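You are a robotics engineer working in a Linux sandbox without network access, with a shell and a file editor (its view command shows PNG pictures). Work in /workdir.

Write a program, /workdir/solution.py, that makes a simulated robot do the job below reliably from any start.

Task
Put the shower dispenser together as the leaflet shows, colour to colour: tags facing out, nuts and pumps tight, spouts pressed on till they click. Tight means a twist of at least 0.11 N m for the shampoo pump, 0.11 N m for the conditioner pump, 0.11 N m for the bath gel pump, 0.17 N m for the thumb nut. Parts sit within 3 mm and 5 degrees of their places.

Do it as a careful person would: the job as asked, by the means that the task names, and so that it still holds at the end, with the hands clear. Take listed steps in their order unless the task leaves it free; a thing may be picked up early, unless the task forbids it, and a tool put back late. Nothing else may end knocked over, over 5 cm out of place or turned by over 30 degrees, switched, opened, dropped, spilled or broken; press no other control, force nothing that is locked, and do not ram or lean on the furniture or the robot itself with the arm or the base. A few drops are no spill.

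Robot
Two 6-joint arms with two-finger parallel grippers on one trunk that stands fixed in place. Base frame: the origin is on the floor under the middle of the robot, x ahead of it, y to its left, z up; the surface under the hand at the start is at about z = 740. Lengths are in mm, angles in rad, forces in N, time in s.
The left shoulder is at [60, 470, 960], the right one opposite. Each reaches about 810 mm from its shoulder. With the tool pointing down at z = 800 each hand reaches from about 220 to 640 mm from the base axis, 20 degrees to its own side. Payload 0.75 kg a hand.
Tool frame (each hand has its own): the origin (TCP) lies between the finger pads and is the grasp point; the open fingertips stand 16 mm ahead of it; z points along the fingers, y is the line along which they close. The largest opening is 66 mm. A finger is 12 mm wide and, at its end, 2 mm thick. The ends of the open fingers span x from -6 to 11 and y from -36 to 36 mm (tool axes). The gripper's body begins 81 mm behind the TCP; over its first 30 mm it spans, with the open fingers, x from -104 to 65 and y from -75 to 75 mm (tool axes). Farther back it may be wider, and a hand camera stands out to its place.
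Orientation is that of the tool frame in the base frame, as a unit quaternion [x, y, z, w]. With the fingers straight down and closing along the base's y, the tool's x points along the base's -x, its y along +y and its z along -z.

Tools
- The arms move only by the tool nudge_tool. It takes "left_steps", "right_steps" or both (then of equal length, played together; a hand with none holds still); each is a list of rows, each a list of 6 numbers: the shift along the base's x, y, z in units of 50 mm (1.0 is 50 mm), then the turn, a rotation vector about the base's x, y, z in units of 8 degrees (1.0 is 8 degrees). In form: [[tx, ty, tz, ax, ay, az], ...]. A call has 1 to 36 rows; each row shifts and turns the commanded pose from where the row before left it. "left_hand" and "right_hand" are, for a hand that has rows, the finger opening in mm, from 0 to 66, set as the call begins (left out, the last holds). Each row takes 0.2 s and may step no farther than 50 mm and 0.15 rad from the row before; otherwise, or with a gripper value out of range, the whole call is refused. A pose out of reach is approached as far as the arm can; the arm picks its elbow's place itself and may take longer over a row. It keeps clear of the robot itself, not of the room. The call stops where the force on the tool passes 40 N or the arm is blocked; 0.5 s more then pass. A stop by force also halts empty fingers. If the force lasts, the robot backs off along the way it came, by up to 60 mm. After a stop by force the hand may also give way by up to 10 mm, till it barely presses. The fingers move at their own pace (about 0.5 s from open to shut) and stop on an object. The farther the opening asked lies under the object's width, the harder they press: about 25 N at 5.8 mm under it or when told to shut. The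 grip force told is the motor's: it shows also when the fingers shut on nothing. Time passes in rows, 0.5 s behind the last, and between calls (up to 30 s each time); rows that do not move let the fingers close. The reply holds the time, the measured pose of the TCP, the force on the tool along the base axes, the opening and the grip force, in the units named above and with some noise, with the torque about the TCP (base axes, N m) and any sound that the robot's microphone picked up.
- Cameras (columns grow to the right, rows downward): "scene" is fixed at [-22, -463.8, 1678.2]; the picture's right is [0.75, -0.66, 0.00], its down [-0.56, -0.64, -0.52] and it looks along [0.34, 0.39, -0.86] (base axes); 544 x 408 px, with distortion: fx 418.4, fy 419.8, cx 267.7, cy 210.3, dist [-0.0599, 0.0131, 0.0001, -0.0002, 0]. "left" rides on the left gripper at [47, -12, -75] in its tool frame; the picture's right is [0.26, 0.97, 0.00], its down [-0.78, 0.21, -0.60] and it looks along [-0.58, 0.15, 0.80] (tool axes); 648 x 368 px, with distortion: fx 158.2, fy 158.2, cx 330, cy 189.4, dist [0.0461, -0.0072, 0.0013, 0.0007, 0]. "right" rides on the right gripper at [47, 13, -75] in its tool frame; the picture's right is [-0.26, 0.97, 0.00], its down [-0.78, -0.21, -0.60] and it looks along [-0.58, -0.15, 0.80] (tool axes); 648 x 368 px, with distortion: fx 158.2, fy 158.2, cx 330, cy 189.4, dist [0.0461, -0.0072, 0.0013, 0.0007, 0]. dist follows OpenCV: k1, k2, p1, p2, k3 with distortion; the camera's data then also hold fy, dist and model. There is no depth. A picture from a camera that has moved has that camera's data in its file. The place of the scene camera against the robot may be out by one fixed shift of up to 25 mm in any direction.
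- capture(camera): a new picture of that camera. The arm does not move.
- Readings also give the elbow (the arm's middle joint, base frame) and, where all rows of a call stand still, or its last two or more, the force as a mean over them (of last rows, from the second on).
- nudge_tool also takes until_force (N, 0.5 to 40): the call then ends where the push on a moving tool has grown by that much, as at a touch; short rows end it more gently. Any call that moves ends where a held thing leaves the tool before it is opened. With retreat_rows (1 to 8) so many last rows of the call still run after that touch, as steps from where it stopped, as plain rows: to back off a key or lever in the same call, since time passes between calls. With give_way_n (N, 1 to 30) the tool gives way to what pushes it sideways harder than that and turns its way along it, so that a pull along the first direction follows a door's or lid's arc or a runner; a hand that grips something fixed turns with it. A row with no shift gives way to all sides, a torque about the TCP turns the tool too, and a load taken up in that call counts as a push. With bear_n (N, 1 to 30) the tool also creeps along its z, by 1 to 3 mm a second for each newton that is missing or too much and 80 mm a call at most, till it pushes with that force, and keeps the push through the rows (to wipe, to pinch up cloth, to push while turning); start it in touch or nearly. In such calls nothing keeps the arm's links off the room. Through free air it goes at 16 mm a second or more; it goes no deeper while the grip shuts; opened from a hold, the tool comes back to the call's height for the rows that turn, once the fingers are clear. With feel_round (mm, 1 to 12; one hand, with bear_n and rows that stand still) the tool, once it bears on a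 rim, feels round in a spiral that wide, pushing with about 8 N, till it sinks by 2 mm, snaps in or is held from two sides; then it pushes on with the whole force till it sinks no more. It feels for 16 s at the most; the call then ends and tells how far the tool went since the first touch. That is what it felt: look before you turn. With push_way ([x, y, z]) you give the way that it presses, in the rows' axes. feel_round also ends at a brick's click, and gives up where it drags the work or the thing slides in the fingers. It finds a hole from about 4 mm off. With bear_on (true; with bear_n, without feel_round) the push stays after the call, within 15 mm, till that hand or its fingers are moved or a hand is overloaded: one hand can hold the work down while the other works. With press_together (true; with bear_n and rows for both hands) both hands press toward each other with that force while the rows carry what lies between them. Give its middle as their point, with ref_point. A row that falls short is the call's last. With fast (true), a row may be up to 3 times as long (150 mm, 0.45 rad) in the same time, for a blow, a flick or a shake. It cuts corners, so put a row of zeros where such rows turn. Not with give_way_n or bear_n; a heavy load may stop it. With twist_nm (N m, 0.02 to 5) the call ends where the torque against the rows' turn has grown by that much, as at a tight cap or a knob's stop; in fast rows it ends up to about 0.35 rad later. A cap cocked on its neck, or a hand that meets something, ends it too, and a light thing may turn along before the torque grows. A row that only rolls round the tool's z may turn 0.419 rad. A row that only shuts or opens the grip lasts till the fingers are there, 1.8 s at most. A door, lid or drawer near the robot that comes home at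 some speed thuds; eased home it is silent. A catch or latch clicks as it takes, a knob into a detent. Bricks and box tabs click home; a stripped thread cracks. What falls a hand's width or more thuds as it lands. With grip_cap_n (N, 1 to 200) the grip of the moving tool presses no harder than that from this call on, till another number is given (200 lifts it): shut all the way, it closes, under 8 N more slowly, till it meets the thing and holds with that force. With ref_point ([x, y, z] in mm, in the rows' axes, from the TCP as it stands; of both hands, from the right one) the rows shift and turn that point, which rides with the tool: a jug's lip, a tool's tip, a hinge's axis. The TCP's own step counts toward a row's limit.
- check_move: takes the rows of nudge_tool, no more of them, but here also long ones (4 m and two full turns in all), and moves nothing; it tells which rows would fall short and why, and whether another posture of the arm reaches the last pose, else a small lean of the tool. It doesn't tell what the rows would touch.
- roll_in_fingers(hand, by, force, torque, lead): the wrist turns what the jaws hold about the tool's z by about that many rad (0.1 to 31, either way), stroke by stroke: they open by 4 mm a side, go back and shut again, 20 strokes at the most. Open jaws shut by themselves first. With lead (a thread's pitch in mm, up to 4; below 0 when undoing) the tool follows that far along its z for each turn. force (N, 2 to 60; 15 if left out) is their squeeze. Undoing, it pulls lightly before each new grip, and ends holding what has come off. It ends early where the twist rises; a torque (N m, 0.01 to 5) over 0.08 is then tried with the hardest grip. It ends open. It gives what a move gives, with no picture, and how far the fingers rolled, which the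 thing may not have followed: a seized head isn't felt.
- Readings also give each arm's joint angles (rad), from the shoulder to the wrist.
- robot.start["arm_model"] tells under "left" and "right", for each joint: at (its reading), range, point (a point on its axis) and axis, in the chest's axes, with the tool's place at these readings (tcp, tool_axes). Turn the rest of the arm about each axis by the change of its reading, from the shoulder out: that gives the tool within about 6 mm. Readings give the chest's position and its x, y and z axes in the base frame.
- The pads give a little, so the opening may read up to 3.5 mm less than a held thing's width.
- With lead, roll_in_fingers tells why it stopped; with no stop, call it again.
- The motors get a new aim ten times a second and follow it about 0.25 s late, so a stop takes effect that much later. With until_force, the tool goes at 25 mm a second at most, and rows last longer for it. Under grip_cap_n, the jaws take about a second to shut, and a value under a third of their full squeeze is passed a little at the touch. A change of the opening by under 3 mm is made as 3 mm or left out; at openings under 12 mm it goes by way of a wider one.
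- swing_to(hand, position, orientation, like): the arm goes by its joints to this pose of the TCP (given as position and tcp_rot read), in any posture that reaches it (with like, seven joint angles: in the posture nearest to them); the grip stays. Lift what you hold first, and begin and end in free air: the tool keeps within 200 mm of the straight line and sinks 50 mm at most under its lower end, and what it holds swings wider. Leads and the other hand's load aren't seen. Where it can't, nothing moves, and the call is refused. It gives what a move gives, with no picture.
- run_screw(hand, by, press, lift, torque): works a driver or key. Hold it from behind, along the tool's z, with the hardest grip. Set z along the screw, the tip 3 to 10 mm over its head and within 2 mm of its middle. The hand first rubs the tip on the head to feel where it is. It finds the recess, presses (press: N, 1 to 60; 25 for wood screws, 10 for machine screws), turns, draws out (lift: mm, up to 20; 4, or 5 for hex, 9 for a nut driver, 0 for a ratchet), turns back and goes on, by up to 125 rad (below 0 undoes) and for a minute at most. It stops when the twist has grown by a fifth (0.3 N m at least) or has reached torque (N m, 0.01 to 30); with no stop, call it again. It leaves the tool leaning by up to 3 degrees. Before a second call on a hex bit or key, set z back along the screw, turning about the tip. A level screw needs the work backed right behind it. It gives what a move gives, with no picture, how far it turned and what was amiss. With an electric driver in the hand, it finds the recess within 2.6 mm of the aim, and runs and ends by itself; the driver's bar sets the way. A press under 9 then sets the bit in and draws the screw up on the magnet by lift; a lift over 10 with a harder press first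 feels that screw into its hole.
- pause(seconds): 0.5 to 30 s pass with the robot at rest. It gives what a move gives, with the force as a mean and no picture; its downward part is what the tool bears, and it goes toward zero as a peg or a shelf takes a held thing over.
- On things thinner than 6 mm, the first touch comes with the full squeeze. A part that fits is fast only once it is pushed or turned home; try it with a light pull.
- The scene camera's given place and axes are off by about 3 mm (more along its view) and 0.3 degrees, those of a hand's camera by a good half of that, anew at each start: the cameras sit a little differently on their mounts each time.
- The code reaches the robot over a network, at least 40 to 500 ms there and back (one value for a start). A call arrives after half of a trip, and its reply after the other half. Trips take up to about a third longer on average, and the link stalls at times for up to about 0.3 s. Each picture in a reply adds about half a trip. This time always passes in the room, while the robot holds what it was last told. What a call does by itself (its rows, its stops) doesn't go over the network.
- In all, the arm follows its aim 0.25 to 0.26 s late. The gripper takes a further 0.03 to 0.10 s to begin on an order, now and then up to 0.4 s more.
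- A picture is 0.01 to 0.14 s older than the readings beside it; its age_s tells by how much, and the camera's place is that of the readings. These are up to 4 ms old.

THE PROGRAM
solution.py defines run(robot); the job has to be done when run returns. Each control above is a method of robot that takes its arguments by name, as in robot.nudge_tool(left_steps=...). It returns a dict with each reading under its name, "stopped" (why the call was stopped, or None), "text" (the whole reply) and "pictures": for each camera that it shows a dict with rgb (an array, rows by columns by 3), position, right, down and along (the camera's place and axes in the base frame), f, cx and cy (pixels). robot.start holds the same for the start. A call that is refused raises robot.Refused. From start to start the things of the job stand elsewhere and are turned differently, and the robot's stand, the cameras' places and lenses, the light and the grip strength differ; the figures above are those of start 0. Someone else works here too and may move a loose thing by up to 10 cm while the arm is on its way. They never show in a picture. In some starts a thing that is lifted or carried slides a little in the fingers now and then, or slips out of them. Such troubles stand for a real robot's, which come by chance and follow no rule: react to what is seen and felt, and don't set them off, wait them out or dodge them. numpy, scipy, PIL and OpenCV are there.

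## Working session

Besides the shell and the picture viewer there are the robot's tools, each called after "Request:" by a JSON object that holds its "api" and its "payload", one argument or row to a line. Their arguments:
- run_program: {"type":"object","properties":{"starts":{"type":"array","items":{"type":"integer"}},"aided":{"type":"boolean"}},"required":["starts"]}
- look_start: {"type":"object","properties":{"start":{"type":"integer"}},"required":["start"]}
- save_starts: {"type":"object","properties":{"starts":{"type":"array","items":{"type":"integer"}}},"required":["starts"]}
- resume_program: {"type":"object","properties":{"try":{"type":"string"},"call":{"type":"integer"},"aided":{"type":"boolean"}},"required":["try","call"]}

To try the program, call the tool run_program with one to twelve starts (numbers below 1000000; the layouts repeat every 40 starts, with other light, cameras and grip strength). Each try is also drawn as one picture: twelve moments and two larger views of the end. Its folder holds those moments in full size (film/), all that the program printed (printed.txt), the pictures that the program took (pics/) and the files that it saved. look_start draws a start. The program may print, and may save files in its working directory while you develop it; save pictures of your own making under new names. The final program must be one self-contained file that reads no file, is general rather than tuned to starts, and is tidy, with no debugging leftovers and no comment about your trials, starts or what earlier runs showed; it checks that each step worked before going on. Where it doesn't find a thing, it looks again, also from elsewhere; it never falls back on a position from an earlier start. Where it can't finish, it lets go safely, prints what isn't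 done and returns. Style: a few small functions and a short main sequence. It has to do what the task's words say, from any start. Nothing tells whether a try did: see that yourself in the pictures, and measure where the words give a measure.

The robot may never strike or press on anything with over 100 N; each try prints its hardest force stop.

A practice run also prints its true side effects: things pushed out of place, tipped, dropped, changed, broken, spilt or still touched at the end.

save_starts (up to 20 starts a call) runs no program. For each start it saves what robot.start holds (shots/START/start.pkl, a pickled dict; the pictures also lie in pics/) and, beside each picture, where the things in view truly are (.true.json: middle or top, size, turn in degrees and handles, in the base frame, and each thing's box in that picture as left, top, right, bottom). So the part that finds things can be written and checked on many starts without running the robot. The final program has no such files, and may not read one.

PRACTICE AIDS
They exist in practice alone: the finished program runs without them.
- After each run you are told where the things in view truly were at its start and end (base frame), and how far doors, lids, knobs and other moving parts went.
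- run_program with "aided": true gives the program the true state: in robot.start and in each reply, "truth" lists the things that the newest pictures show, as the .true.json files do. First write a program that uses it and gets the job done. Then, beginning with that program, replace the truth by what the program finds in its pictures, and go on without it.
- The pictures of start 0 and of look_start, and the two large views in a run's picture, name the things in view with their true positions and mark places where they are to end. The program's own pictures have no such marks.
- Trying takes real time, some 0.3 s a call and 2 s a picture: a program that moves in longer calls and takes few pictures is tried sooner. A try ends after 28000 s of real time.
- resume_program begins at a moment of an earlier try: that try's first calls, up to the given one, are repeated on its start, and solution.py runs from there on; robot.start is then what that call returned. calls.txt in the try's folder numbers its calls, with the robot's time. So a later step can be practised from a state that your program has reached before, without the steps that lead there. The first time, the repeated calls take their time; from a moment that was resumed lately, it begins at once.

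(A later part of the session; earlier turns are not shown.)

```bash
cd /workdir; cat src/b_models.py
```

```text
from a_kin import *  # DEV

# ---------------------------------------------------------------- shapes of the parts


class Model:
    """A thing made of convex pieces, each given as (material, corner points)."""

    def __init__(self, pieces, step=2.0):
        self.pieces = pieces
        self.material = np.array([material for material, _ in pieces] + ["none"])
        planes, samples = [], []
        for k, (_, corners) in enumerate(pieces):
            hull = ConvexHull(corners)
            faces = hull.equations
            planes.append(np.unique(faces.round(4) + 0.0, axis=0))
            for (f, j), g in np.ndenumerate(hull.neighbors):
                if g > f and faces[f, :3] @ faces[g, :3] < 0.9995:
                    a, b = corners[np.delete(hull.simplices[f], j)]
                    n = max(1, round(norm(b - a) / step))
                    samples += [(k, *(a + (b - a) * (i + 0.5) / n), *unit(b - a), *faces[f], *faces[g]) for i in range(n)]
        self.first = np.cumsum([0] + [len(p) for p in planes[:-1]])
        self.planes = np.vstack(planes)
        piece, self.points, self.tangent, self.face1, self.face2 = np.split(np.array(samples), [1, 4, 7, 11], 1)
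        self.piece = piece[:, 0].astype(int)
        self.centre = (self.points.min(0) + self.points.max(0)) / 2
        self.radius = norm(self.points - self.centre, axis=1).max() + step

    def cast(self, eye, rays):
        """How far each ray goes before it meets the thing, and the piece that it meets (-1: none)."""
        slope = (rays @ self.planes[:, :3].T).astype(np.float32)
        slope[slope == 0] = 1e-9
        t = -(self.planes @ np.r_[eye, 1]).astype(np.float32) / slope
        enter = np.maximum.reduceat(np.where(slope < 0, t, 0), self.first, 1)
        leave = np.minimum.reduceat(np.where(slope > 0, t, np.inf), self.first, 1)
        enter[enter > leave] = np.inf
        depth = enter.min(1)
        return depth, np.where(np.isfinite(depth), enter.argmin(1), -1)

    def outline(self, eye, clear=0.012):
        """The samples where, seen from `eye`, a material ends; their outward directions; the material."""
        e = np.r_[eye, 1]
        i = np.flatnonzero((self.face1 @ e) * (self.face2 @ e) < 0)
        reach, rays = norm(self.points[i] - eye, axis=1), unit(self.points[i] - eye)
        out = unit(np.cross(self.tangent[i], rays))
        out *= np.sign(np.sum(out * (self.face1[i, :3] + self.face2[i, :3]), 1))[:, None]
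        (d0, inner), (d1, outer), (_, beyond) = (self.cast(eye, rays + out * s) for s in (-3e-4, 3e-4, clear))
        own, of = self.material[self.piece[i]], self.material
        ok = ((of[inner] == own) & ((inner == self.piece[i]) | (d0 > reach - 1)) & (of[outer] != own)
              & (of[beyond] == of[outer]) & (d1 > reach - 1.5) & (own != "unseen"))
        return i[ok], out[ok], own[ok]


def box(x0, x1, y0, y1, z0, z1):
    return np.array(list(product((x0, x1), (y0, y1), (z0, z1))), float)


def lathe(profile, x=0.0, y=0.0, sides=24):
    a = np.arange(sides) * 2 * np.pi / sides
    return np.vstack([np.c_[x + r * np.cos(a), y + r * np.sin(a), np.full(sides, z)] for r, z in profile])


def round_square(half, radius, z):
    return [((half - radius + radius * np.cos(a)) * sx, (half - radius + radius * np.sin(a)) * sy, z)
            for sx, sy, a in product((1, -1), (1, -1), np.linspace(0, np.pi / 2, 4))]


PITCH, POST, ROW, CLIP = 75.0, 128.0, 5.0, -46.3
BAY = {"green": -PITCH, "pink": 0.0, "yellow": PITCH}


def holder_shape():
    pieces = [("steel", box(-144.6, 144.6, -55, 54.6, 7.6, 7.9)), ("steel", box(-144.6, 144.6, 51.3, 54.6, 7.9, 84.8))]
    for x, s in product(BAY.values(), (-1, 1)):
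        pieces += [("black", box(x - 26.7, x + 26.7, ROW + s * 23.8, ROW + s * 26.7, 7.9, 27.7)),
                   ("black", box(x + s * 23.8, x + s * 26.7, ROW - 26.7, ROW + 26.7, 7.9, 27.7)),
                   ("black", box(x + s * 25.6, x + s * 28.9, CLIP - 5.9, CLIP + 5.9, 7.9, 22))]
        pieces += [("black", box(x + s * 20.1, x + s * 28.9, CLIP + t * 3, CLIP + t * 5.9, 7.9, 22)) for t in (-1, 1)]
    for x in (-POST, POST):
        pieces += [("bright", lathe([(6.6, 8), (6.6, 121.7)], x, ROW, 16)), ("unseen", lathe([(3, 121.7), (3, 138)], x, ROW, 8))]
    return pieces


def refill_shape(colour):
    body = round_square(21.6, 9.6, 0.5) + round_square(22.8, 9.6, 3) + round_square(22.8, 9.6, 104) + round_square(15.6, 12.6, 111.2)
    return [(colour, np.array(body)), (colour, lathe([(11.8, 111.2), (11.8, 137.2)]))]


def tag_shape(colour):
    return [(colour, np.r_[box(-25, 25, -2, 2, 1.8, 31.7), box(-23.2, 23.2, -2, 2, 0, 33.5)])]


def plate_shape():
    return ([("slate", box(-142, 142, -21.9, 21.9, 0, 6))]
            + [("bright", lathe([(13.9, 6), (13.9, 6.1)], x)) for x in BAY.values()]
            + [("black", lathe([(3.9, 6), (3.9, 6.1)], x, sides=12)) for x in (-POST, POST)])


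def nut_shape():
    return [("steel", lathe([(11.9, 10.2), (11.9, 11.5)])), ("black", lathe([(3.4, 11.6), (3.4, 11.7)], sides=12))]


def pump_shape(colour):
    """The origin is the middle of the collar's lower rim."""
    white = ([(6.7, 17.6), (6.7, 26)], [(3, 26), (3, 35.2)], [(5.2, 0), (5.2, -17.5), (2, -25.8)], [(2, -25.8), (2, -108)])
    return [(colour, lathe([(16.1, 0), (16.1, 16), (14.8, 17.6)]))] + [("white", lathe(p, sides=12)) for p in white]


def spout_shape(colour):
    root, bend, mouth = (apply(shift(0, -y, z) @ turn(0, tilt * DEG), lathe([(r, 0)], sides=8))
                         for r, y, z, tilt in ((3.3, 10, 15.8, 90), (2.8, 32.8, 15.8, 90), (2.5, 36.4, 12.2, 135)))
    return [(colour, lathe([(11.4, 0.3), (11.9, 19), (11.4, 20)])), (colour, np.r_[root, bend]), (colour, np.r_[bend, mouth])]


@lru_cache(None)
def fingers(opening):
    pieces = []
    for s in (-1, 1):
        wedge = np.r_[box(-2.2, 8.4, 0.3, 2.1, 15.2, 15.2), box(20.2, 20.2, 7.3, 29.2, -45, -45), box(-29.7, -29.7, 8.5, 26.9, -57.4, -57.4)]
        knuckle = lathe([(10, 7.3), (10, 26.9)], 16.4, -50, 12)[:, [0, 2, 1]]
        for corners in (wedge, knuckle, box(-18.9, 18.3, 7.3, 26.9, -81, -56)):
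            pieces.append(("black", (corners + [0, opening / 2, 0]) * [1, s, 1]))
    return Model(pieces, 1.0)


def spins(count):
    return [turn(2, 2 * np.pi * k / count) for k in range(count)]


def grips(height, width, yaws, leans, cost=0.0, depth=9.0):
    """Ways to hold a part by its axis: (cost, pose of the tool in the part's frame, width held)."""
    return [(cost + abs(lean) / 30 + (lean < 0), shift(z=height) @ tool_down(yaw * DEG, lean * DEG) @ shift(-1.5, 0, -depth), width)
            for yaw, lean in product(yaws, leans)]


class Thing:
    """Something on the table.

    solids: upright blocks (x0, x1, y0, y1, z0, z1, r), grown sideways by r, that the hands keep off.
    grips, alike: how it can be held, and which turns leave it the same.
    rests: how it can lie on the table, the usual way first; rock: how far it may be tilted from that.
    entry: how far above its place it begins to meet the parts that take it.
    """

    solids, grips, alike, rests, rock, entry, step = (), (), spins(1), spins(1), 0.01, 0.0, 1.2

    def __init__(self, name, place=None, *colour):
        self.name, self.place, self.model = name, place, Model(self.shape(*colour), self.step)
        self.pose, self.fitted = None, False


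class Holder(Thing):
    shape, step = staticmethod(holder_shape), 2.5
    solids = ([(-145, 145, -55, 55, 0, 8, 0), (-145, 145, 51, 55, 0, 86, 0), (-102, 102, -22, 32, 0, 28, 0)]
              + [(x, x, ROW, ROW, 0, z, r) for x in (-POST, POST) for z, r in ((122, 6.5), (138, 3))]
              + [(x + d - 4.5, x + d + 4.5, CLIP - 6, CLIP + 6, 0, 22, 0) for x in BAY.values() for d in (-24.5, 24.5)])


class Tag(Thing):
    shape = staticmethod(tag_shape)
    solids, entry, rests, rock = [(-25, 25, -2.5, 2.5, 0, 34, 0)], 14.0, [shift(z=5)], 0.03
    grips = grips(26, 5, (0, 180), range(-60, 61, 10)) + grips(27, 50, (90, 270), range(-130, 131, 10), 0.5)


class Refill(Thing):
    shape = staticmethod(refill_shape)
    solids, alike, entry = [(-14, 14, -14, 14, 0, 110, 9), (0, 0, 0, 0, 0, 138, 12.5)], spins(4), 20.0
    grips = grips(127, 24, range(0, 360, 15), range(0, 81, 10))


class Plate(Thing):
    shape = staticmethod(plate_shape)
    solids, alike, entry, rests = [(-142, 142, -22, 22, 0, 6, 0)], spins(2), 24.0, [shift(z=12)]
    grips = grips(3, 44, (0, 180), range(-60, 61, 10))


class Nut(Thing):
    shape = staticmethod(nut_shape)
    solids, alike, entry = [(0, 0, 0, 0, 0, 12, 12.5)], spins(18), 10.0
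    grips = grips(9, 24, range(0, 360, 20), range(0, 51, 10))


class Pump(Thing):
    shape = staticmethod(pump_shape)
    solids = [(0, 0, 0, 0, z0, z1, r) for z0, z1, r in ((0, 17, 16.5), (-22, 26, 7), (-110, 36, 3))]
    alike, entry, rests, rock = spins(24), 120.0, [shift(z=16) @ turn(1, 85 * DEG)], 0.08
    grips = grips(8.5, 33, (0, 180), range(-100, 101, 10))


class Spout(Thing):
    shape = staticmethod(spout_shape)
    solids, entry = [(0, 0, 0, 0, 0, 20, 12.5), (-3.5, 3.5, -38, 0, 10, 19, 0)], 10.0
    grips = grips(11, 24, (90, 270), range(-60, 61, 10)) + grips(11, 24, (55, 70, 110, 125, 235, 250, 290, 305), range(-60, 61, 10), 0.5)


class Fixture(Thing):
    """Something that is only in the way."""

    material, step, alike = "white", 4.0, spins(2)

    def shape(self):
        return [(self.material, lathe([(r, block[4]), (r, block[5])]) if r else box(*block)) for *block, r in self.solids]


class PumpStand(Fixture):
    solids = [(-85, 85, -35, 35, 0, 4, 0), (-85, 85, -20, 20, 116, 120, 0), (-85, -81, -20, 20, 4, 116, 0), (81, 85, -20, 20, 4, 116, 0)]


class TagStand(Fixture):
    material, solids = "steel", [(-110, 110, -20, 20, 0, 5, 0), (-110, 110, -8, 8, 5, 14, 0)]


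class PlateRest(Fixture):
    solids = [(x, x + 10, -30, 30, 0, 20, 0) for x in (-45, 35)]


class Roll(Fixture):
    solids, alike = [(0, 0, 0, 0, 0, 230, 56)], spins(24)


class Leaflet(Fixture):
    material, alike = "steel", spins(1)
    solids = [(-211, 211, z * 0.49 - 2, 195, 0, z + 20, 0) for z in range(0, 261, 19)]

    def shape(self):
        return [(self.material, apply(turn(0, -26 * DEG), box(-210, 210, 0, 2, 0, 297)))]


HOLDER = Model(holder_shape(), 2.5)  # DEV
```

```bash
cd /workdir; cat src/c_vision.py
```

```text
from b_models import *  # DEV

# ---------------------------------------------------------------- fitting shapes to pictures


class Picture:
    """One picture, with the camera's pose as it was given and the things known to stand in the way."""

    def __init__(self, data):
        self.rgb = np.ascontiguousarray(data["rgb"], np.uint8)
        self.size = np.array(self.rgb.shape[1::-1])
        self.focal = np.array([data["f"], data.get("fy", data["f"])])
        self.centre = np.array([data["cx"], data["cy"]]) - 0.5
        self.dist = np.array(data.get("dist", np.zeros(5)), float)
        u, _, v = np.linalg.svd(np.array([data["right"], data["down"], data["along"]], float).T)
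        self.given = shift(*data["position"])
        self.given[:3, :3] = u @ v
        self.screens = []

    def pixels(self, points):
        """Where points of the camera's frame show."""
        z = np.maximum(points[..., 2], 1e-3)
        x, y = points[..., 0] / z, points[..., 1] / z
        r = np.minimum(x * x + y * y, 6.5)
        k1, k2, p1, p2 = self.dist[:4]
        g = 1 + k1 * r + k2 * r * r
        xy = np.stack([x * g + 2 * p1 * x * y + p2 * (r + 2 * x * x), y * g + p1 * (r + 2 * y * y) + 2 * p2 * x * y], -1)
        return np.clip(xy * self.focal + self.centre, -9e3, 9e3)

    def rays(self, pixels):
        xy = ((np.asarray(pixels, float) - self.centre) / self.focal).reshape(-1, 1, 2)
        xy = cv2.undistortPointsIter(xy, np.eye(3), self.dist, None, None, (3, 30, 1e-8))[:, 0]
        return unit(np.c_[xy, np.ones(len(xy))])

    def shows(self, points, screens=None, border=3):
        """Which points of the camera's frame are in the picture and not hidden."""
        uv = self.pixels(points)
        ok = (points[:, 2] > 10) & np.all((uv > border) & (uv < self.size - 1 - border), 1)
        reach, rays = norm(points, axis=1), unit(points)
        for model, pose in self.screens if screens is None else screens:
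            near = ok & (norm(np.cross(rays, apply(pose, model.centre)), axis=1) < model.radius)
            if near.any():
                ok[near] = model.cast(inv(pose)[:3, 3], rays[near] @ pose[:3, :3])[0] > reach[near] - 1
        return ok


@lru_cache(4)
def smoothed(picture):
    """The picture a little blurred: as it is, and in linear light."""
    levels = np.linspace(0, 1, 256, dtype=np.float32)
    return [cv2.GaussianBlur(cv2.LUT(picture.rgb, 255 * levels ** power), (0, 0), 0.6) for power in (1, 2.2)]


def sample(image, pixels):
    return cv2.remap(image, pixels.astype(np.float32), None, cv2.INTER_LINEAR, borderMode=cv2.BORDER_REPLICATE)


HUE = {"green": (-0.7, 1.6, -0.9), "pink": (0.7, -1.6, 0.9), "yellow": (0.2, 0.75, -2.7)}


def likeness(colours, material):
    """For rows of colours taken across an edge: a number that falls where the material ends."""
    r, g, b = np.moveaxis(colours, -1, 0)
    light = r + g + b + 15
    level = light.mean(-1, keepdims=True)
    if material == "black":
        return -light / level
    if material == "white":
        return 3 * b / level
    if material == "bright":
        return -np.cumsum(norm(np.diff(colours, axis=-2, prepend=colours[..., :1, :]), axis=-1), -1) / level
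    return {"green": 2 * (g - r), "pink": 2 * (r + b - 2 * g), "yellow": r + g - 2 * b}.get(material, 3 * (b - r)) / light


def visible_outline(picture, model, pose, screens=None):
    """Outline of a model at `pose` in the camera's frame: its points, pixels, normals and materials."""
    i, out, material = model.outline(inv(pose)[:3, 3])
    points, out = apply(pose, model.points[i]), out @ pose[:3, :3].T
    uv = picture.pixels(points)
    along = unit(picture.pixels(points + model.tangent[i] @ pose[:3, :3].T * 0.1) - uv)
    normal = along[:, ::-1] * [1, -1]
    normal *= np.sign(np.sum(normal * (picture.pixels(points + out * 0.1) - uv), 1))[:, None]
    keep = np.unique(np.c_[(uv / 1.5).round(), normal.round()], axis=0, return_index=True)[1]
    aside = out * norm(points, axis=1)[:, None] * 2 / picture.focal[0]
    for s in (-1, 1):
        keep = keep[picture.shows((points + s * aside)[keep], screens)]
    return model.points[i[keep]], uv[keep], normal[keep], material[keep]


def nearest_edges(picture, uv, normal, material, reach):
    """Along each normal: how far off the best edge of that material lies, and how sure it is (0 to 1)."""
    steps = np.arange(-reach - 1.5, reach + 1.6, 0.5)
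    line = uv[:, None] + normal[:, None] * steps[:, None]
    beside = (normal[:, ::-1] * [0.8, -0.8])[:, None]
    soft, linear = (sum(sample(image, line + s * beside) for s in (-1, 0, 1)) / 3 for image in smoothed(picture))
    like = np.zeros(soft.shape[:2])
    for m in set(material):
        like[material == m] = likeness(soft[material == m], m)
        if m in HUE:
            linear[material == m] += (linear[material == m] @ HUE[m])[..., None] * HUE[m]
    slope = norm(linear[:, 1:-3] - linear[:, 3:-1] + linear[:, :-4] - linear[:, 4:], axis=2)
    peak = (slope[:, 1:-1] >= slope[:, :-2]) & (slope[:, 1:-1] > slope[:, 2:])
    steps = steps[3:-3]
    score = np.where(peak, np.minimum(like[:, 1:-5] - like[:, 5:-1], 0.6), 0) * np.exp(-0.5 * (steps / reach) ** 2)
    row, best = np.arange(len(uv)), score.argmax(1)
    a, b, c = (slope[row, best + k] for k in range(3))
    offset = steps[best] + np.clip(0.25 * (a - c) / np.minimum(a - 2 * b + c, -1e-6), -0.25, 0.25)
    return offset, np.clip((score[row, best] - 0.04) / 0.12, 0, 1)


class Fit:
    """The pose that lays a model's outline on the edges of one or more views.

    A view is (picture, pose of the reference frame in the camera's, screens); `spread` is how far
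    the guess may be off along and about the axes of the frame `about`, by default its own.
    """

    def __init__(self, views, model, guess, spread, reaches=(6, 4, 3, 2), about=None):
        self.pose, self.share, self.count, self.information = guess, 0.0, 0, np.zeros((6, 6))
        about = guess if about is None else about
        inner, x, prior = inv(about) @ guess, np.zeros(6), np.diag(1 / np.square(spread))
        for reach in reaches:
            pairs, sure = [], []
            for picture, frame, screens in views:
                points, uv, normal, material = visible_outline(picture, model, frame @ about @ pose_of(x) @ inner, screens)
                if len(uv):
                    offset, weight = nearest_edges(picture, uv, normal, material, reach)
                    pairs.append((picture, frame @ about, apply(inner, points), uv + normal * offset[:, None], normal))
                    sure.extend(weight)
            self.shown = len(sure)
            if len(sure) < 8:
                return
            for softness in (0.5, 0.35, 0.25):
                miss = self.misses(pairs, x + np.eye(7, 6) * 1e-4)
                miss, slopes = miss[6], (miss[:6] - miss[6]) / 1e-4
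                weight = np.array(sure) / (1 + (miss / (reach * softness)) ** 2) * 2 / reach ** 2
                information = slopes * weight @ slopes.T
                x -= np.linalg.solve(information + prior, slopes @ (weight * miss) + prior @ x)
        hit = (np.array(sure) > 0) & (abs(self.misses(pairs, [x])[0]) < 1.2)
        self.pose, self.share, self.count, self.information = about @ pose_of(x) @ inner, hit.mean(), hit.sum(), information

    @staticmethod
    def misses(pairs, sixes):
        steps = np.array([pose_of(x) for x in sixes])
        out = []
        for picture, frame, points, edge, normal in pairs:
            poses = (frame @ steps).transpose(0, 2, 1)
            out.append(np.sum((picture.pixels(points @ poses[:, :3, :3] + poses[:, 3:, :3]) - edge) * normal, -1))
        return np.hstack(out)


def fit_on_table(views, thing, guess, off):
    """Fit a resting thing that may be `off` mm from the guess."""
    spread = [off, off, 1.5, thing.rock, thing.rock, off / thing.model.radius]
    return Fit(views, thing.model, guess, spread, (7, 5, 4, 3, 2), shift(*guess[:3, 3]))


# ---------------------------------------------------------------- finding things by their colours

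LEVELS = np.array([4, 11, 17, 24, 31, 50, 75, 100, 118, 160, 215])
WOOD = np.array([0.23, -0.35])
WHOLE_TABLE = (150, 920, -680, 680)


def ramp(values, none, full):
    return np.clip((values - none) / (full - none), 0, 1)


def colour_maps(picture):
    """For each material, how much each pixel looks like it (0 to 255), with the wood as white balance."""
    r, g, b = np.moveaxis(np.log(smoothed(picture)[0] + 8), -1, 0)
    red, blue, light = r - g, b - g, g - 4.8
    wood = np.hypot(red - WOOD[0], blue - WOOD[1]) < 0.12
    if wood.mean() > 0.03:
        red, blue, light = (c - np.float32(np.median(c[wood]) - w) for c, w in zip((red, blue, light), (*WOOD, 0)))
    grey = ramp(np.hypot(red, blue), 0.33, 0.18)
    maps = {"green": ramp(red, -0.1, -0.2) * ramp(blue, -0.15, -0.35), "pink": ramp(red + blue, 0.1, 0.28),
            "yellow": ramp(blue + 1.5 * red - 0.2 * light, -0.09, -0.22) * ramp(red, 0.04, 0.12), "steel": grey,
            "white": grey * ramp(light, -0.5, 0.1), "slate": grey * ramp(light, 0.4, -0.1), "black": grey * ramp(light, -0.4, -0.9)}
    return {material: (image * 255).astype(np.uint8) for material, image in maps.items()}


def blot(picture, mask, points):
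    """Clear the mask where the hull of some points of the camera's frame shows."""
    points = points[points[:, 2] > 0.3 * norm(points, axis=1)]
    if len(points):
        hull = cv2.convexHull(picture.pixels(points).round().astype(np.int32))
        cv2.polylines(cv2.fillConvexPoly(mask, hull, 0), [hull], True, 0, 4)


def spread_out(points, count):
    """Some of the points, as far apart as they can be."""
    chosen, far = [], np.full(len(points), np.inf)
    while len(chosen) < count and far.max() > 3:
        chosen.append(points[far.argmax()])
        far = np.minimum(far, norm(points - chosen[-1], axis=1))
    return chosen


def probes(model, rest):
    """For each material of a resting thing, points in and around it: (level, x and y, weight)."""
    rng, edge, out = np.random.default_rng(0), apply(rest, model.points), {}
    for material in sorted(set(model.material) - {"bright", "unseen", "none"}):
        own = model.material[model.piece] == material
        a = np.sort(rng.choice(np.flatnonzero(own), 6000))
        b = a[np.lexsort((rng.random(len(a)), model.piece[a]))]
        inside = edge[a] + (edge[b] - edge[a]) * rng.uniform(0.05, 0.5, (len(a), 1))
        around = edge[a] + 7 * unit(rng.normal(size=inside.shape) * [1, 1, 0])
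        around = around[cKDTree(np.r_[inside, edge[a]][:, :2]).query(around[:, :2])[0] > 5]
        depth = cKDTree(around[:, :2]).query(inside[:, :2])[0]
        for points, weight in ((inside[depth > 6.5], 1), (around, -1)):
            level = LEVELS[abs(points[:, 2:] - LEVELS).argmin(1)]
            chosen = spread_out(np.c_[points[:, :2], level][abs(points[:, 2] - level) < 3.6], 60)
            out.setdefault(material, []).extend((p[2], p[:2], weight / len(chosen)) for p in chosen)
    return out


class Finder:
    """Lays the colours of some pictures over the table, level by level, and scans them for a shape."""

    def __init__(self, pictures, cameras, area=WHOLE_TABLE):
        self.pictures, self.cameras, self.area = pictures, cameras, area
        self.maps = [colour_maps(p) for p in pictures]
        self.open = [{kind: np.full(p.size[::-1], 255, np.uint8) for kind in (*BAY, "grey", "high", "low")} for p in pictures]
        for picture, masks in zip(pictures, self.open):
            for (model, pose), kind in product(picture.screens, ("high", "low")):
                for k in range(len(model.pieces)):
                    blot(picture, masks[kind], apply(pose, model.points[model.piece == k]))

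    def rule_out(self, thing):
        """Let nothing else be found in the pixels that a known thing explains or hides."""
        for k, (material, _) in enumerate(thing.model.pieces):
            points = apply(thing.pose, thing.model.points[thing.model.piece == k])
            for picture, camera, masks in zip(self.pictures, self.cameras, self.open):
                blot(picture, masks.get(material, masks["grey"]), apply(inv(camera), points))
                blot(picture, masks["low"], apply(inv(camera), points[points[:, 2] > TABLE + 36]))

    def layer(self, material, level, cell, pad):
        """The share of the views that show the material, for each cell at that height."""
        x, y = (np.arange(low + (1.5 - pad) * cell, high + (pad + 4) * cell, 4 * cell) for low, high in (self.area[:2], self.area[2:]))
        grid = np.stack(np.meshgrid(x, y, TABLE + level, indexing="ij"), -1)[:, :, 0]
        total = np.zeros((2, 4 * len(x), 4 * len(y)), np.float32)
        for picture, camera, maps, masks in zip(self.pictures, self.cameras, self.maps, self.open):
            points = apply(inv(camera), grid)
            weight = (points[..., 2] > 0.3 * norm(points, axis=-1)) * (300 / np.clip(norm(points, axis=-1), 200, 600)) ** 3
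            uv, weight = (cv2.resize(a.astype(np.float32), None, fx=4, fy=4) for a in (picture.pixels(points), weight))
            weight *= cv2.remap(masks.get(material, masks["grey"]) & masks["low" if level < 36 else "high"], uv, None, cv2.INTER_NEAREST)
            total[0] += weight * cv2.remap(maps[material], uv, None, cv2.INTER_LINEAR)
            total[1] += weight
        return cv2.GaussianBlur(((total[0] / 255 + 3) / (total[1] + 10)) ** 2, (0, 0), 0.5)

    def scan(self, thing, rest, count=4):
        """The likeliest poses of a thing that rests in a given way, each with its score."""
        cell, spots = (3.0 if thing.model.radius < 80 else 6.0), probes(thing.model, rest)
        pad = int(max(norm(xy) for group in spots.values() for _, xy, _ in group) / cell) + 2
        layers = {(m, level): self.layer(m, level, cell, pad) for m in spots for level in {spot[0] for spot in spots[m]}}
        nx, ny = (int((high - low) / cell) for low, high in (self.area[:2], self.area[2:]))
        span = 2 * np.pi / (len(thing.alike) if abs(rest[2, 2]) > 0.9 else 1)
        best, best_yaw = np.zeros((nx, ny), np.float32), np.zeros((nx, ny))
        for yaw in np.arange(0, span, 2 / pad):
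            score, spin = 1, turn(2, yaw)[:2, :2] / cell
            for material, group in spots.items():
                match = np.zeros((nx, ny), np.float32)
                for level, xy, weight in group:
                    i, j = (spin @ xy + pad).round().astype(int)
                    cv2.scaleAdd(layers[material, level][i:i + nx, j:j + ny], weight, match, match)
                score = score * np.maximum(match if material == thing.model.material[0] else 0.4 + match, 0)
            best_yaw[score > best] = yaw
            best = np.maximum(best, score)
        found = []
        for _ in range(count):
            i, j = np.unravel_index(best.argmax(), best.shape)
            found.append((best[i, j], on_table(self.area[0] + i * cell, self.area[2] + j * cell, best_yaw[i, j]) @ rest))
            cv2.circle(best, (int(j), int(i)), 6, 0, -1)
        return found

    def check(self, thing, pose, others):
        """Fit a thing near a pose in the views that show it best."""
        views = []
        for picture, camera in zip(self.pictures, self.cameras):
            points = apply(inv(camera) @ pose, thing.model.points[::len(thing.model.points) // 30])
            screens = picture.screens + [(other.model, inv(camera) @ other.pose) for other in others]
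            shown = picture.shows(points, screens).mean() if picture.shows(points, []).mean() > 0.3 else 0
            views.append((shown ** 2 / norm(points, axis=1).mean(), (picture, inv(camera), screens)))
        views = [view for worth, view in sorted(views, key=lambda v: -v[0])[:3] if worth > 0]
        return fit_on_table(views, thing, pose, 6)

    def find(self, thing, others, least=0.55):
        """The best pose for a thing at which that share of its outline is seen; None if there is none."""
        best = (0.03, None)
        for score, pose in sorted((c for rest in thing.rests for c in self.scan(thing, rest)), key=lambda c: -c[0])[:8]:
            if score > best[0]:
                fit = self.check(thing, pose, others)
                note('cand', thing.name, score, fit.share, fit.count, pose[:2, 3], fit.pose[:2, 3])  # DEV
                if fit.share > least and score * fit.share ** 2 > best[0]:
                    best = (score * fit.share ** 2, fit.pose)
                    self.last = score, fit.share  # DEV
        return best[1]
```

```bash
cd /workdir; cat src/d_arm.py; cat src/e_plan.py
```

```text
from c_vision import *  # DEV

# ---------------------------------------------------------------- calibration and arm control


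JITTER = np.array([1.2, 1.8, 2.5, 2.5, 3, 3.5]) / 1000


class Trouble(Exception):
    """A step that did not work."""


class Calibration:
    """Kalman filter over what the joint readings hide, with the holder as its landmark.

    For each arm: six joint offsets, six droops under weight, the camera's shift and turn on its
    mount and the shoulder's on the trunk. Then the holder's x, y and yaw.
    """

    PART = {"left": slice(0, 24), "right": slice(24, 48)}

    def __init__(self):
        arm = np.r_[np.array([1.2, 1.2, 1.2, 2.5, 1.5, 2.5]) * DEG, np.array([0, 0.05, 0.1, 0.3, 0.3, 0]) * DEG,
                    1.7, 1.7, 2.4, [0.2 * DEG] * 3, 3, 3, 2, [0.3 * DEG] * 3]
        self.x = np.zeros(51)
        self.cov = np.diag(np.r_[arm, arm, 0, 0, 0] ** 2)

    def state(self, side, x=None):
        return (self.x if x is None else x)[self.PART[side]].reshape(4, 6)

    def holder(self, x=None):
        return on_table(*(self.x if x is None else x)[48:])

    def loosen_holder(self, by, pose=None):
        """Allow for the holder standing that many mm off."""
        self.cov[48:, 48:] += np.diag([by, by, by / 150]) ** 2
        if pose is not None:
            self.x[48:] = *pose[:2, 3], yaw_of(pose)

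    def bend(self, side, q, x=None):
        offsets, droops = self.state(side, x)[:2]
        return offsets + droops * weight_torque(q)

    def trunk(self, side, x=None):
        return shift(*SHOULDER[side]) @ pose_of(self.state(side, x)[3]) @ shift(*-SHOULDER[side])

    def tool(self, side, q, x=None):
        return self.trunk(side, x) @ forward(side, q + self.bend(side, q, x))

    def mount(self, arm, x=None):
        return arm.mount @ pose_of(self.state(arm.side, x)[2])

    def camera(self, arm, q, x=None):
        return self.tool(arm.side, q, x) @ self.mount(arm, x)

    def learn(self, expected, fit):
        """Take in a fit in the camera's frame; expected(x) is the pose that a state foretells for it."""
        def miss(x):
            return six_of(inv(fit.pose) @ expected(x))
        noise = inv(fit.information + np.eye(6) * 1e-6) * 3 + np.diag(np.r_[[0.3] * 3, [0.1 * DEG] * 3] ** 2)
        x = self.x
        for _ in range(2):
            now = miss(x)
            slopes = np.array([(miss(x + e * 1e-5) - now) / 1e-5 for e in np.eye(len(x))]).T
            gain = self.cov @ slopes.T @ inv(slopes @ self.cov @ slopes.T + noise)
            x = self.x - gain @ (now + slopes @ (self.x - x))
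        note('learn', fit.share, fit.count, 'before', miss(self.x) / UNITS, 'holder', x[48:] / [1, 1, DEG])  # DEV
        self.x, self.cov = x, self.cov - gain @ slopes @ self.cov


class Arm:
    """Moves one arm through joint angles, allowing for the slack that friction leaves in each joint."""

    def __init__(self, robot, side, calibration):
        self.robot, self.side, self.calibration = robot, side, calibration
        self.sounds, self.held, self.in_hand = "", None, None
        self.take(robot.start)
        self.aim = self.q + self.sag(self.q)
        self.heading = np.zeros(6)
        self.slack = np.c_[np.zeros(6), np.ones(6)]
        self.slack_cov = np.array([np.diag([0.003, 0.2]) ** 2] * 6)
        self.mount = inv(forward(side, self.q)) @ Picture(robot.start["pictures"][side]).given
        self.pictures = 0

    def take(self, reply):
        side = self.side
        q = np.delete(reply[side + "_joint angles"], 2) * ([1] * 6 if side == "right" else [-1, 1, 1, -1, 1, -1])
        read = shift(*reply[side + "_position"])
        read[:3, :3] = Rotation.from_quat(reply[side + "_tcp_rot"]).as_matrix()
        fine = inverse(side, moved(read, gap(read, forward(side, q)) * [0, 0, 0, 0.5, 0.5, 0.5]))
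        self.q = q if fine is None or abs(fine - q).max() > 0.05 else fine
        self.opening, self.grip = reply[side + "_gripper_width"], reply[side + "_grasp_force"]
        self.reply = reply

    def tool(self, q=None):
        return self.calibration.tool(self.side, self.q if q is None else q)

    def joints(self, tool, margin=0.03):
        """The joint readings at which the tool truly has this pose; None where it cannot."""
        q = inverse(self.side, inv(self.calibration.trunk(self.side)) @ tool)
        if q is not None:
            q = q - self.calibration.bend(self.side, q - self.calibration.state(self.side)[0])
            if np.all((q > JOINT_LOW + margin) & (q < JOINT_HIGH - margin)):
                return q
        return None

    def play(self, q):
        return ([2.2, 10.5, 7.5, 2, 3.5, 3] + [0, 1.25, 0, 3, 3, 0] * abs(weight_torque(q))) / 1000

    def sag(self, q):
        return [0, -3.3, -1.2, -5, -5, 0] * weight_torque(q) / 1000

    def send(self, aims, opening=None, **options):
        poses = [forward(self.side, q) for q in [self.aim, *aims]]
        rows = []
        for a, b in zip(poses, poses[1:]):
            step = gap(a, b)
            n = int(max(norm(step[:3]) / 49, norm(step[3:]) / 0.147)) + 1
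            rows += [(step / n / [50, 50, 50, 8 * DEG, 8 * DEG, 8 * DEG]).tolist()] * n
        if opening is not None:
            options[self.side + "_hand"] = float(opening)
        for i in range(0, len(rows), 36):
            self.take(self.robot.nudge_tool(**{self.side + "_steps": rows[i:i + 36]}, **options))
            if self.reply["stopped"]:
                note('STOPPED', self.reply["stopped"])  # DEV
                self.aim = self.q + self.sag(self.q) + self.slack[:, 0]
                raise Trouble(f"the {self.side} arm was stopped: {self.reply['stopped']}")
        self.aim = np.array(aims[-1])

    def follow(self, path, free=True, **options):
        """Go through joint readings, one a row. In free air the outcome tells more about the slack."""
        start, aims = self.q, []
        for a, b in zip([start, *path], path):
            self.heading = np.where(abs(b - a) > 2e-4, np.sign(b - a), self.heading)
            aims.append(b + self.sag(b) + self.slack[:, 0] + self.slack[:, 1] * self.heading * self.play(b))
        self.send(aims + aims[-1:], **options)
        if free:
            travel = min(abs(self.q - start).max(), 0.5)
            for j, (lag, play) in enumerate(zip(self.aim - self.q - self.sag(self.q), self.play(self.q))):
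                cov = self.slack_cov[j] + np.diag([play * 0.15, 0.03]) ** 2 * (travel + 0.05)
                h = np.array([1, self.heading[j] * play])
                gain = cov @ h / (h @ cov @ h + JITTER[j] ** 2)
                self.slack[j] += gain * (lag - h @ self.slack[j])
                self.slack_cov[j] = cov - np.outer(gain, h @ cov)

    def line(self, goal, step=25.0, start=None):
        """Joint readings along the straight way to a pose."""
        start = self.tool() if start is None else start
        way = gap(start, goal)
        n = int(max(norm(way[:3]), norm(way[3:]) * 200) / step) + 1
        path = [self.joints(moved(start, way * k / n), -0.03) for k in range(1, n + 1)]
        if any(q is None for q in path):
            raise Trouble(f"the {self.side} arm cannot reach there")
        return path

    def sweep(self, a, b, step=42.0):
        """Joint readings from a to b, evenly spaced in the joints."""
        tools = [forward(self.side, a + (b - a) * t) for t in np.linspace(0, 1, 7)]
        fastest = max(max(norm(g[:3]), norm(g[3:]) * 330) for g in map(gap, tools, tools[1:])) * 6
        return list(np.linspace(a, b, int(fastest / step) + 2)[1:])

    def settle(self, goal, within=0.8, tries=4):
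        """Correct till the tool is that near to a pose."""
        for k in range(tries):
            miss = gap(self.tool(), goal)
            if norm(miss * [1, 1, 0.4, 30, 30, 30]) < within:
                break
            self.follow(self.line(goal))
        note('settle', k, gap(self.tool(), goal) / [1, 1, 1, DEG, DEG, DEG])  # DEV

    def jaws(self, opening, **options):
        self.send([self.aim] * 2, opening, **options)

    def look(self):
        picture = Picture(self.robot.capture(camera=self.side)["pictures"][self.side])
        self.pictures += 1
        mount = inv(forward(self.side, self.q)) @ picture.given
        self.mount = moved(self.mount, gap(self.mount, mount) / self.pictures)
        self.q = inverse(self.side, picture.given @ inv(self.mount))
        picture.arm, picture.q = self, self.q
        picture.screens = [(fingers(round(self.opening)), inv(self.mount))]
        return picture
from d_arm import *  # DEV

# ---------------------------------------------------------------- keeping clear

GRIPPER_BLOCKS = ((-19, 19, -76, 76, -99, -75), (-36, 19, -21, 21, -135, -88), (-112, -60, -25, 25, -136, -94),
                  (-60, -36, -12, 12, -135, -114), (19, 66, -28, 28, -94, -69), (-32, 32, -32, 32, -200, -135))
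ROBOT_BASE = (-300, 168, -650, 650, 0, 833, 0)


def skin(corners, step=9.0):
    """Points all over the hull of some corners."""
    points = []
    for a, b, c in corners[ConvexHull(corners).simplices]:
        n = int(max(norm(a - b), norm(b - c), norm(c - a)) / step) + 1
        points += [a + (b - a) * i / n + (c - a) * j / n for i in range(n + 1) for j in range(n + 1 - i)]
    points = np.r_[corners, points]
    return points[np.unique((points / step * 1.3).round(), axis=0, return_index=True)[1]]


@lru_cache(None)
def gripper_skin(opening):
    wedge = np.r_[box(-4, 9, 0, 2.5, 16, 16), box(26, 26, 6, 29, -43, -56), box(-29, -29, 6, 29, -50, -58), box(-19, 19, 7, 28, -76, -76)]
    pair = [skin((wedge + [0, opening / 2, 0]) * [1, s, 1], 6.0) for s in (-1, 1)]
    return np.vstack(pair + [skin(box(*block), 12.0) for block in GRIPPER_BLOCKS])


class Room:
    """The things that a hand has to keep off, as they stand now."""

    def __init__(self, things):
        placed = [(np.eye(4), ROBOT_BASE)] + [(t.pose, s) for t in things if t.pose is not None for s in t.solids]
        solids = np.array([s for _, s in placed], float)
        self.half, self.grown = (solids[:, 1:6:2] - solids[:, 0:6:2]) / 2, solids[:, 6]
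        self.into = np.array([inv(pose @ shift(*c)) for (pose, _), c in zip(placed, solids[:, 0:6:2] + self.half)])

    def distances(self, points, which=slice(None)):
        into = self.into[which]
        out = np.maximum(abs(into[:, :3, :3] @ points.T + into[:, :3, 3:]) - self.half[which][:, :, None], 0)
        return np.hypot(np.maximum(np.hypot(out[:, 0], out[:, 1]) - self.grown[which][:, None], 0), out[:, 2])

    def distance(self, points, cap=40.0):
        """How far each point is from the nearest solid."""
        near = self.distances(points[::max(1, len(points) // 50)]).min(1) < cap + 30
        return self.distances(points, near).min(0, initial=cap)

    def clearance(self, arm, q, opening, load=None):
        """How far the hand, the forearm and a load (points in the tool's frame) stay from everything.

        The fingertips count as farther off than they are, since they are meant to come close.
        """
        f = arm.calibration.trunk(arm.side) @ frames(arm.side, q + arm.calibration.bend(arm.side, q))
        hand = gripper_skin(2 * round(opening / 2))
        points = apply(f[6], hand)
        free = np.minimum(self.distance(points), points[:, 2] - TABLE)
        least = (free * np.interp(hand[:, 2], [-20, 5], [1, 5])).min()
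        least = min(least, self.distances(np.linspace(f[2, :3, 3], f[3, :3, 3], 10)).min() - 38, 30)
        if load is not None:
            points = apply(f[6], load)
            least = min(least, self.distance(points).min(), points[:, 2].min() - TABLE)
        return least


def load_points(thing, in_hand):
    return apply(in_hand, thing.model.points[::max(1, len(thing.model.points) // 250)])


def raised(arm, q, height):
    """The same tool direction higher up, drawn in toward the shoulder where it would be too far."""
    tool = forward(arm.side, q)
    wrist = tool[:3, 3] - tool[:3, 2] * HAND - SHOULDER[arm.side] + height * UP
    inward = min(0, np.sqrt(max(598 ** 2 - wrist[2] ** 2, 150 ** 2)) - norm(wrist[:2])) * unit(wrist[:2])
    high = inverse(arm.side, shift(*inward, height) @ tool)
    return None if high is None or abs(high - q).max() > 1.8 else np.clip(high, JOINT_LOW + 0.03, JOINT_HIGH - 0.03)


def home(arm):
    out = np.sign(SHOULDER[arm.side][1])
    return inverse(arm.side, shift(270, 540 * out, 1090) @ tool_down(0.3 * out))


def route(room, arm, start, goal, opening, thing=None, in_hand=None):
    """Joint readings, one a row, that lead clear of everything from start to goal; None if none do."""
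    load = None if thing is None else load_points(thing, in_hand)
    ends = [(forward(arm.side, q)[:3, 3], room.clearance(arm, q, opening, load)) for q in (start, goal)]

    @lru_cache(None)
    def leg(a, b):
        rows, since = [], 0.0
        for q in arm.sweep(np.array(a), np.array(b), 10.5):
            tool, free = forward(arm.side, q), room.clearance(arm, q, opening, load)
            if free < min(16, *(0.7 * own + 0.06 * norm(tool[:3, 3] - at) - 1 for at, own in ends)):
                return None
            if isinstance(thing, Refill) and tilt_of(tool @ in_hand) > max(tilt_of(arm.tool(e) @ in_hand) for e in (start, goal)) + 0.2:
                return None
            since += 10.5
            if since >= min(42, 1.6 * free):
                rows, since = rows + [q], 0.0
        return rows + [np.array(b)] * (since > 0)

    ways = []
    heights = (0, 45, 100, 170, 250)
    for up, down, by_home in product(heights, heights, (0, 1)):
        stops = [start] + [raised(arm, start, up)] * (up > 0) + [home(arm)] * by_home + [raised(arm, goal, down)] * (down > 0) + [goal]
        if all(q is not None for q in stops):
            ways.append((up + down + 600 * by_home, [tuple(q) for q in stops]))
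    for _, stops in sorted(ways):
        if all(leg(a, b) is not None for a, b in zip(stops, stops[1:])):
            return sum((leg(a, b) for a, b in zip(stops, stops[1:])), [])
    return None


def strain(room, arm, tool, opening, rise):
    """What speaks against coming down by `rise` to a tool pose; infinite where it cannot be done."""
    path = []
    for height in (rise, rise / 2, 0, -8):
        path.append(arm.joints(shift(z=height) @ tool, 0.1))
        if path[-1] is None or abs(path[-1] - path[0]).max() > 1.0:
            return np.inf
    free = min(room.clearance(arm, q, opening) for q in path[:3])
    if free < 2.5:
        return np.inf
    low = np.min(path, 0)
    return 12 / free + 6 * max(0, 0.65 - low[2]) + 6 * max(0, 0.6 - low[4]) + 0.15 * abs(path[2][[3, 5]]).sum()


def gape(width):
    return min(66, width + 16)


def best_transfer(room, arms, thing, start, goals, lift, drop):
    """The cheapest way for one hand to take a thing from a pose to one of some goals.

    Gives (cost, arm, tool in the thing's frame, width held, goal), or None.
    """
    best = (np.inf,)
    for (cost, grip, width), arm in product(sorted(thing.grips, key=lambda g: g[0]), arms):
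        if cost + 0.8 > best[0]:
            break
        cost += strain(room, arm, start @ grip, gape(width), lift)
        for goal in goals:
            if cost + 0.4 < best[0]:
                best = min(best, (cost + strain(room, arm, goal @ grip, width + 10, drop), arm, grip, width, goal), key=lambda b: b[0])
    return best if np.isfinite(best[0]) else None
```

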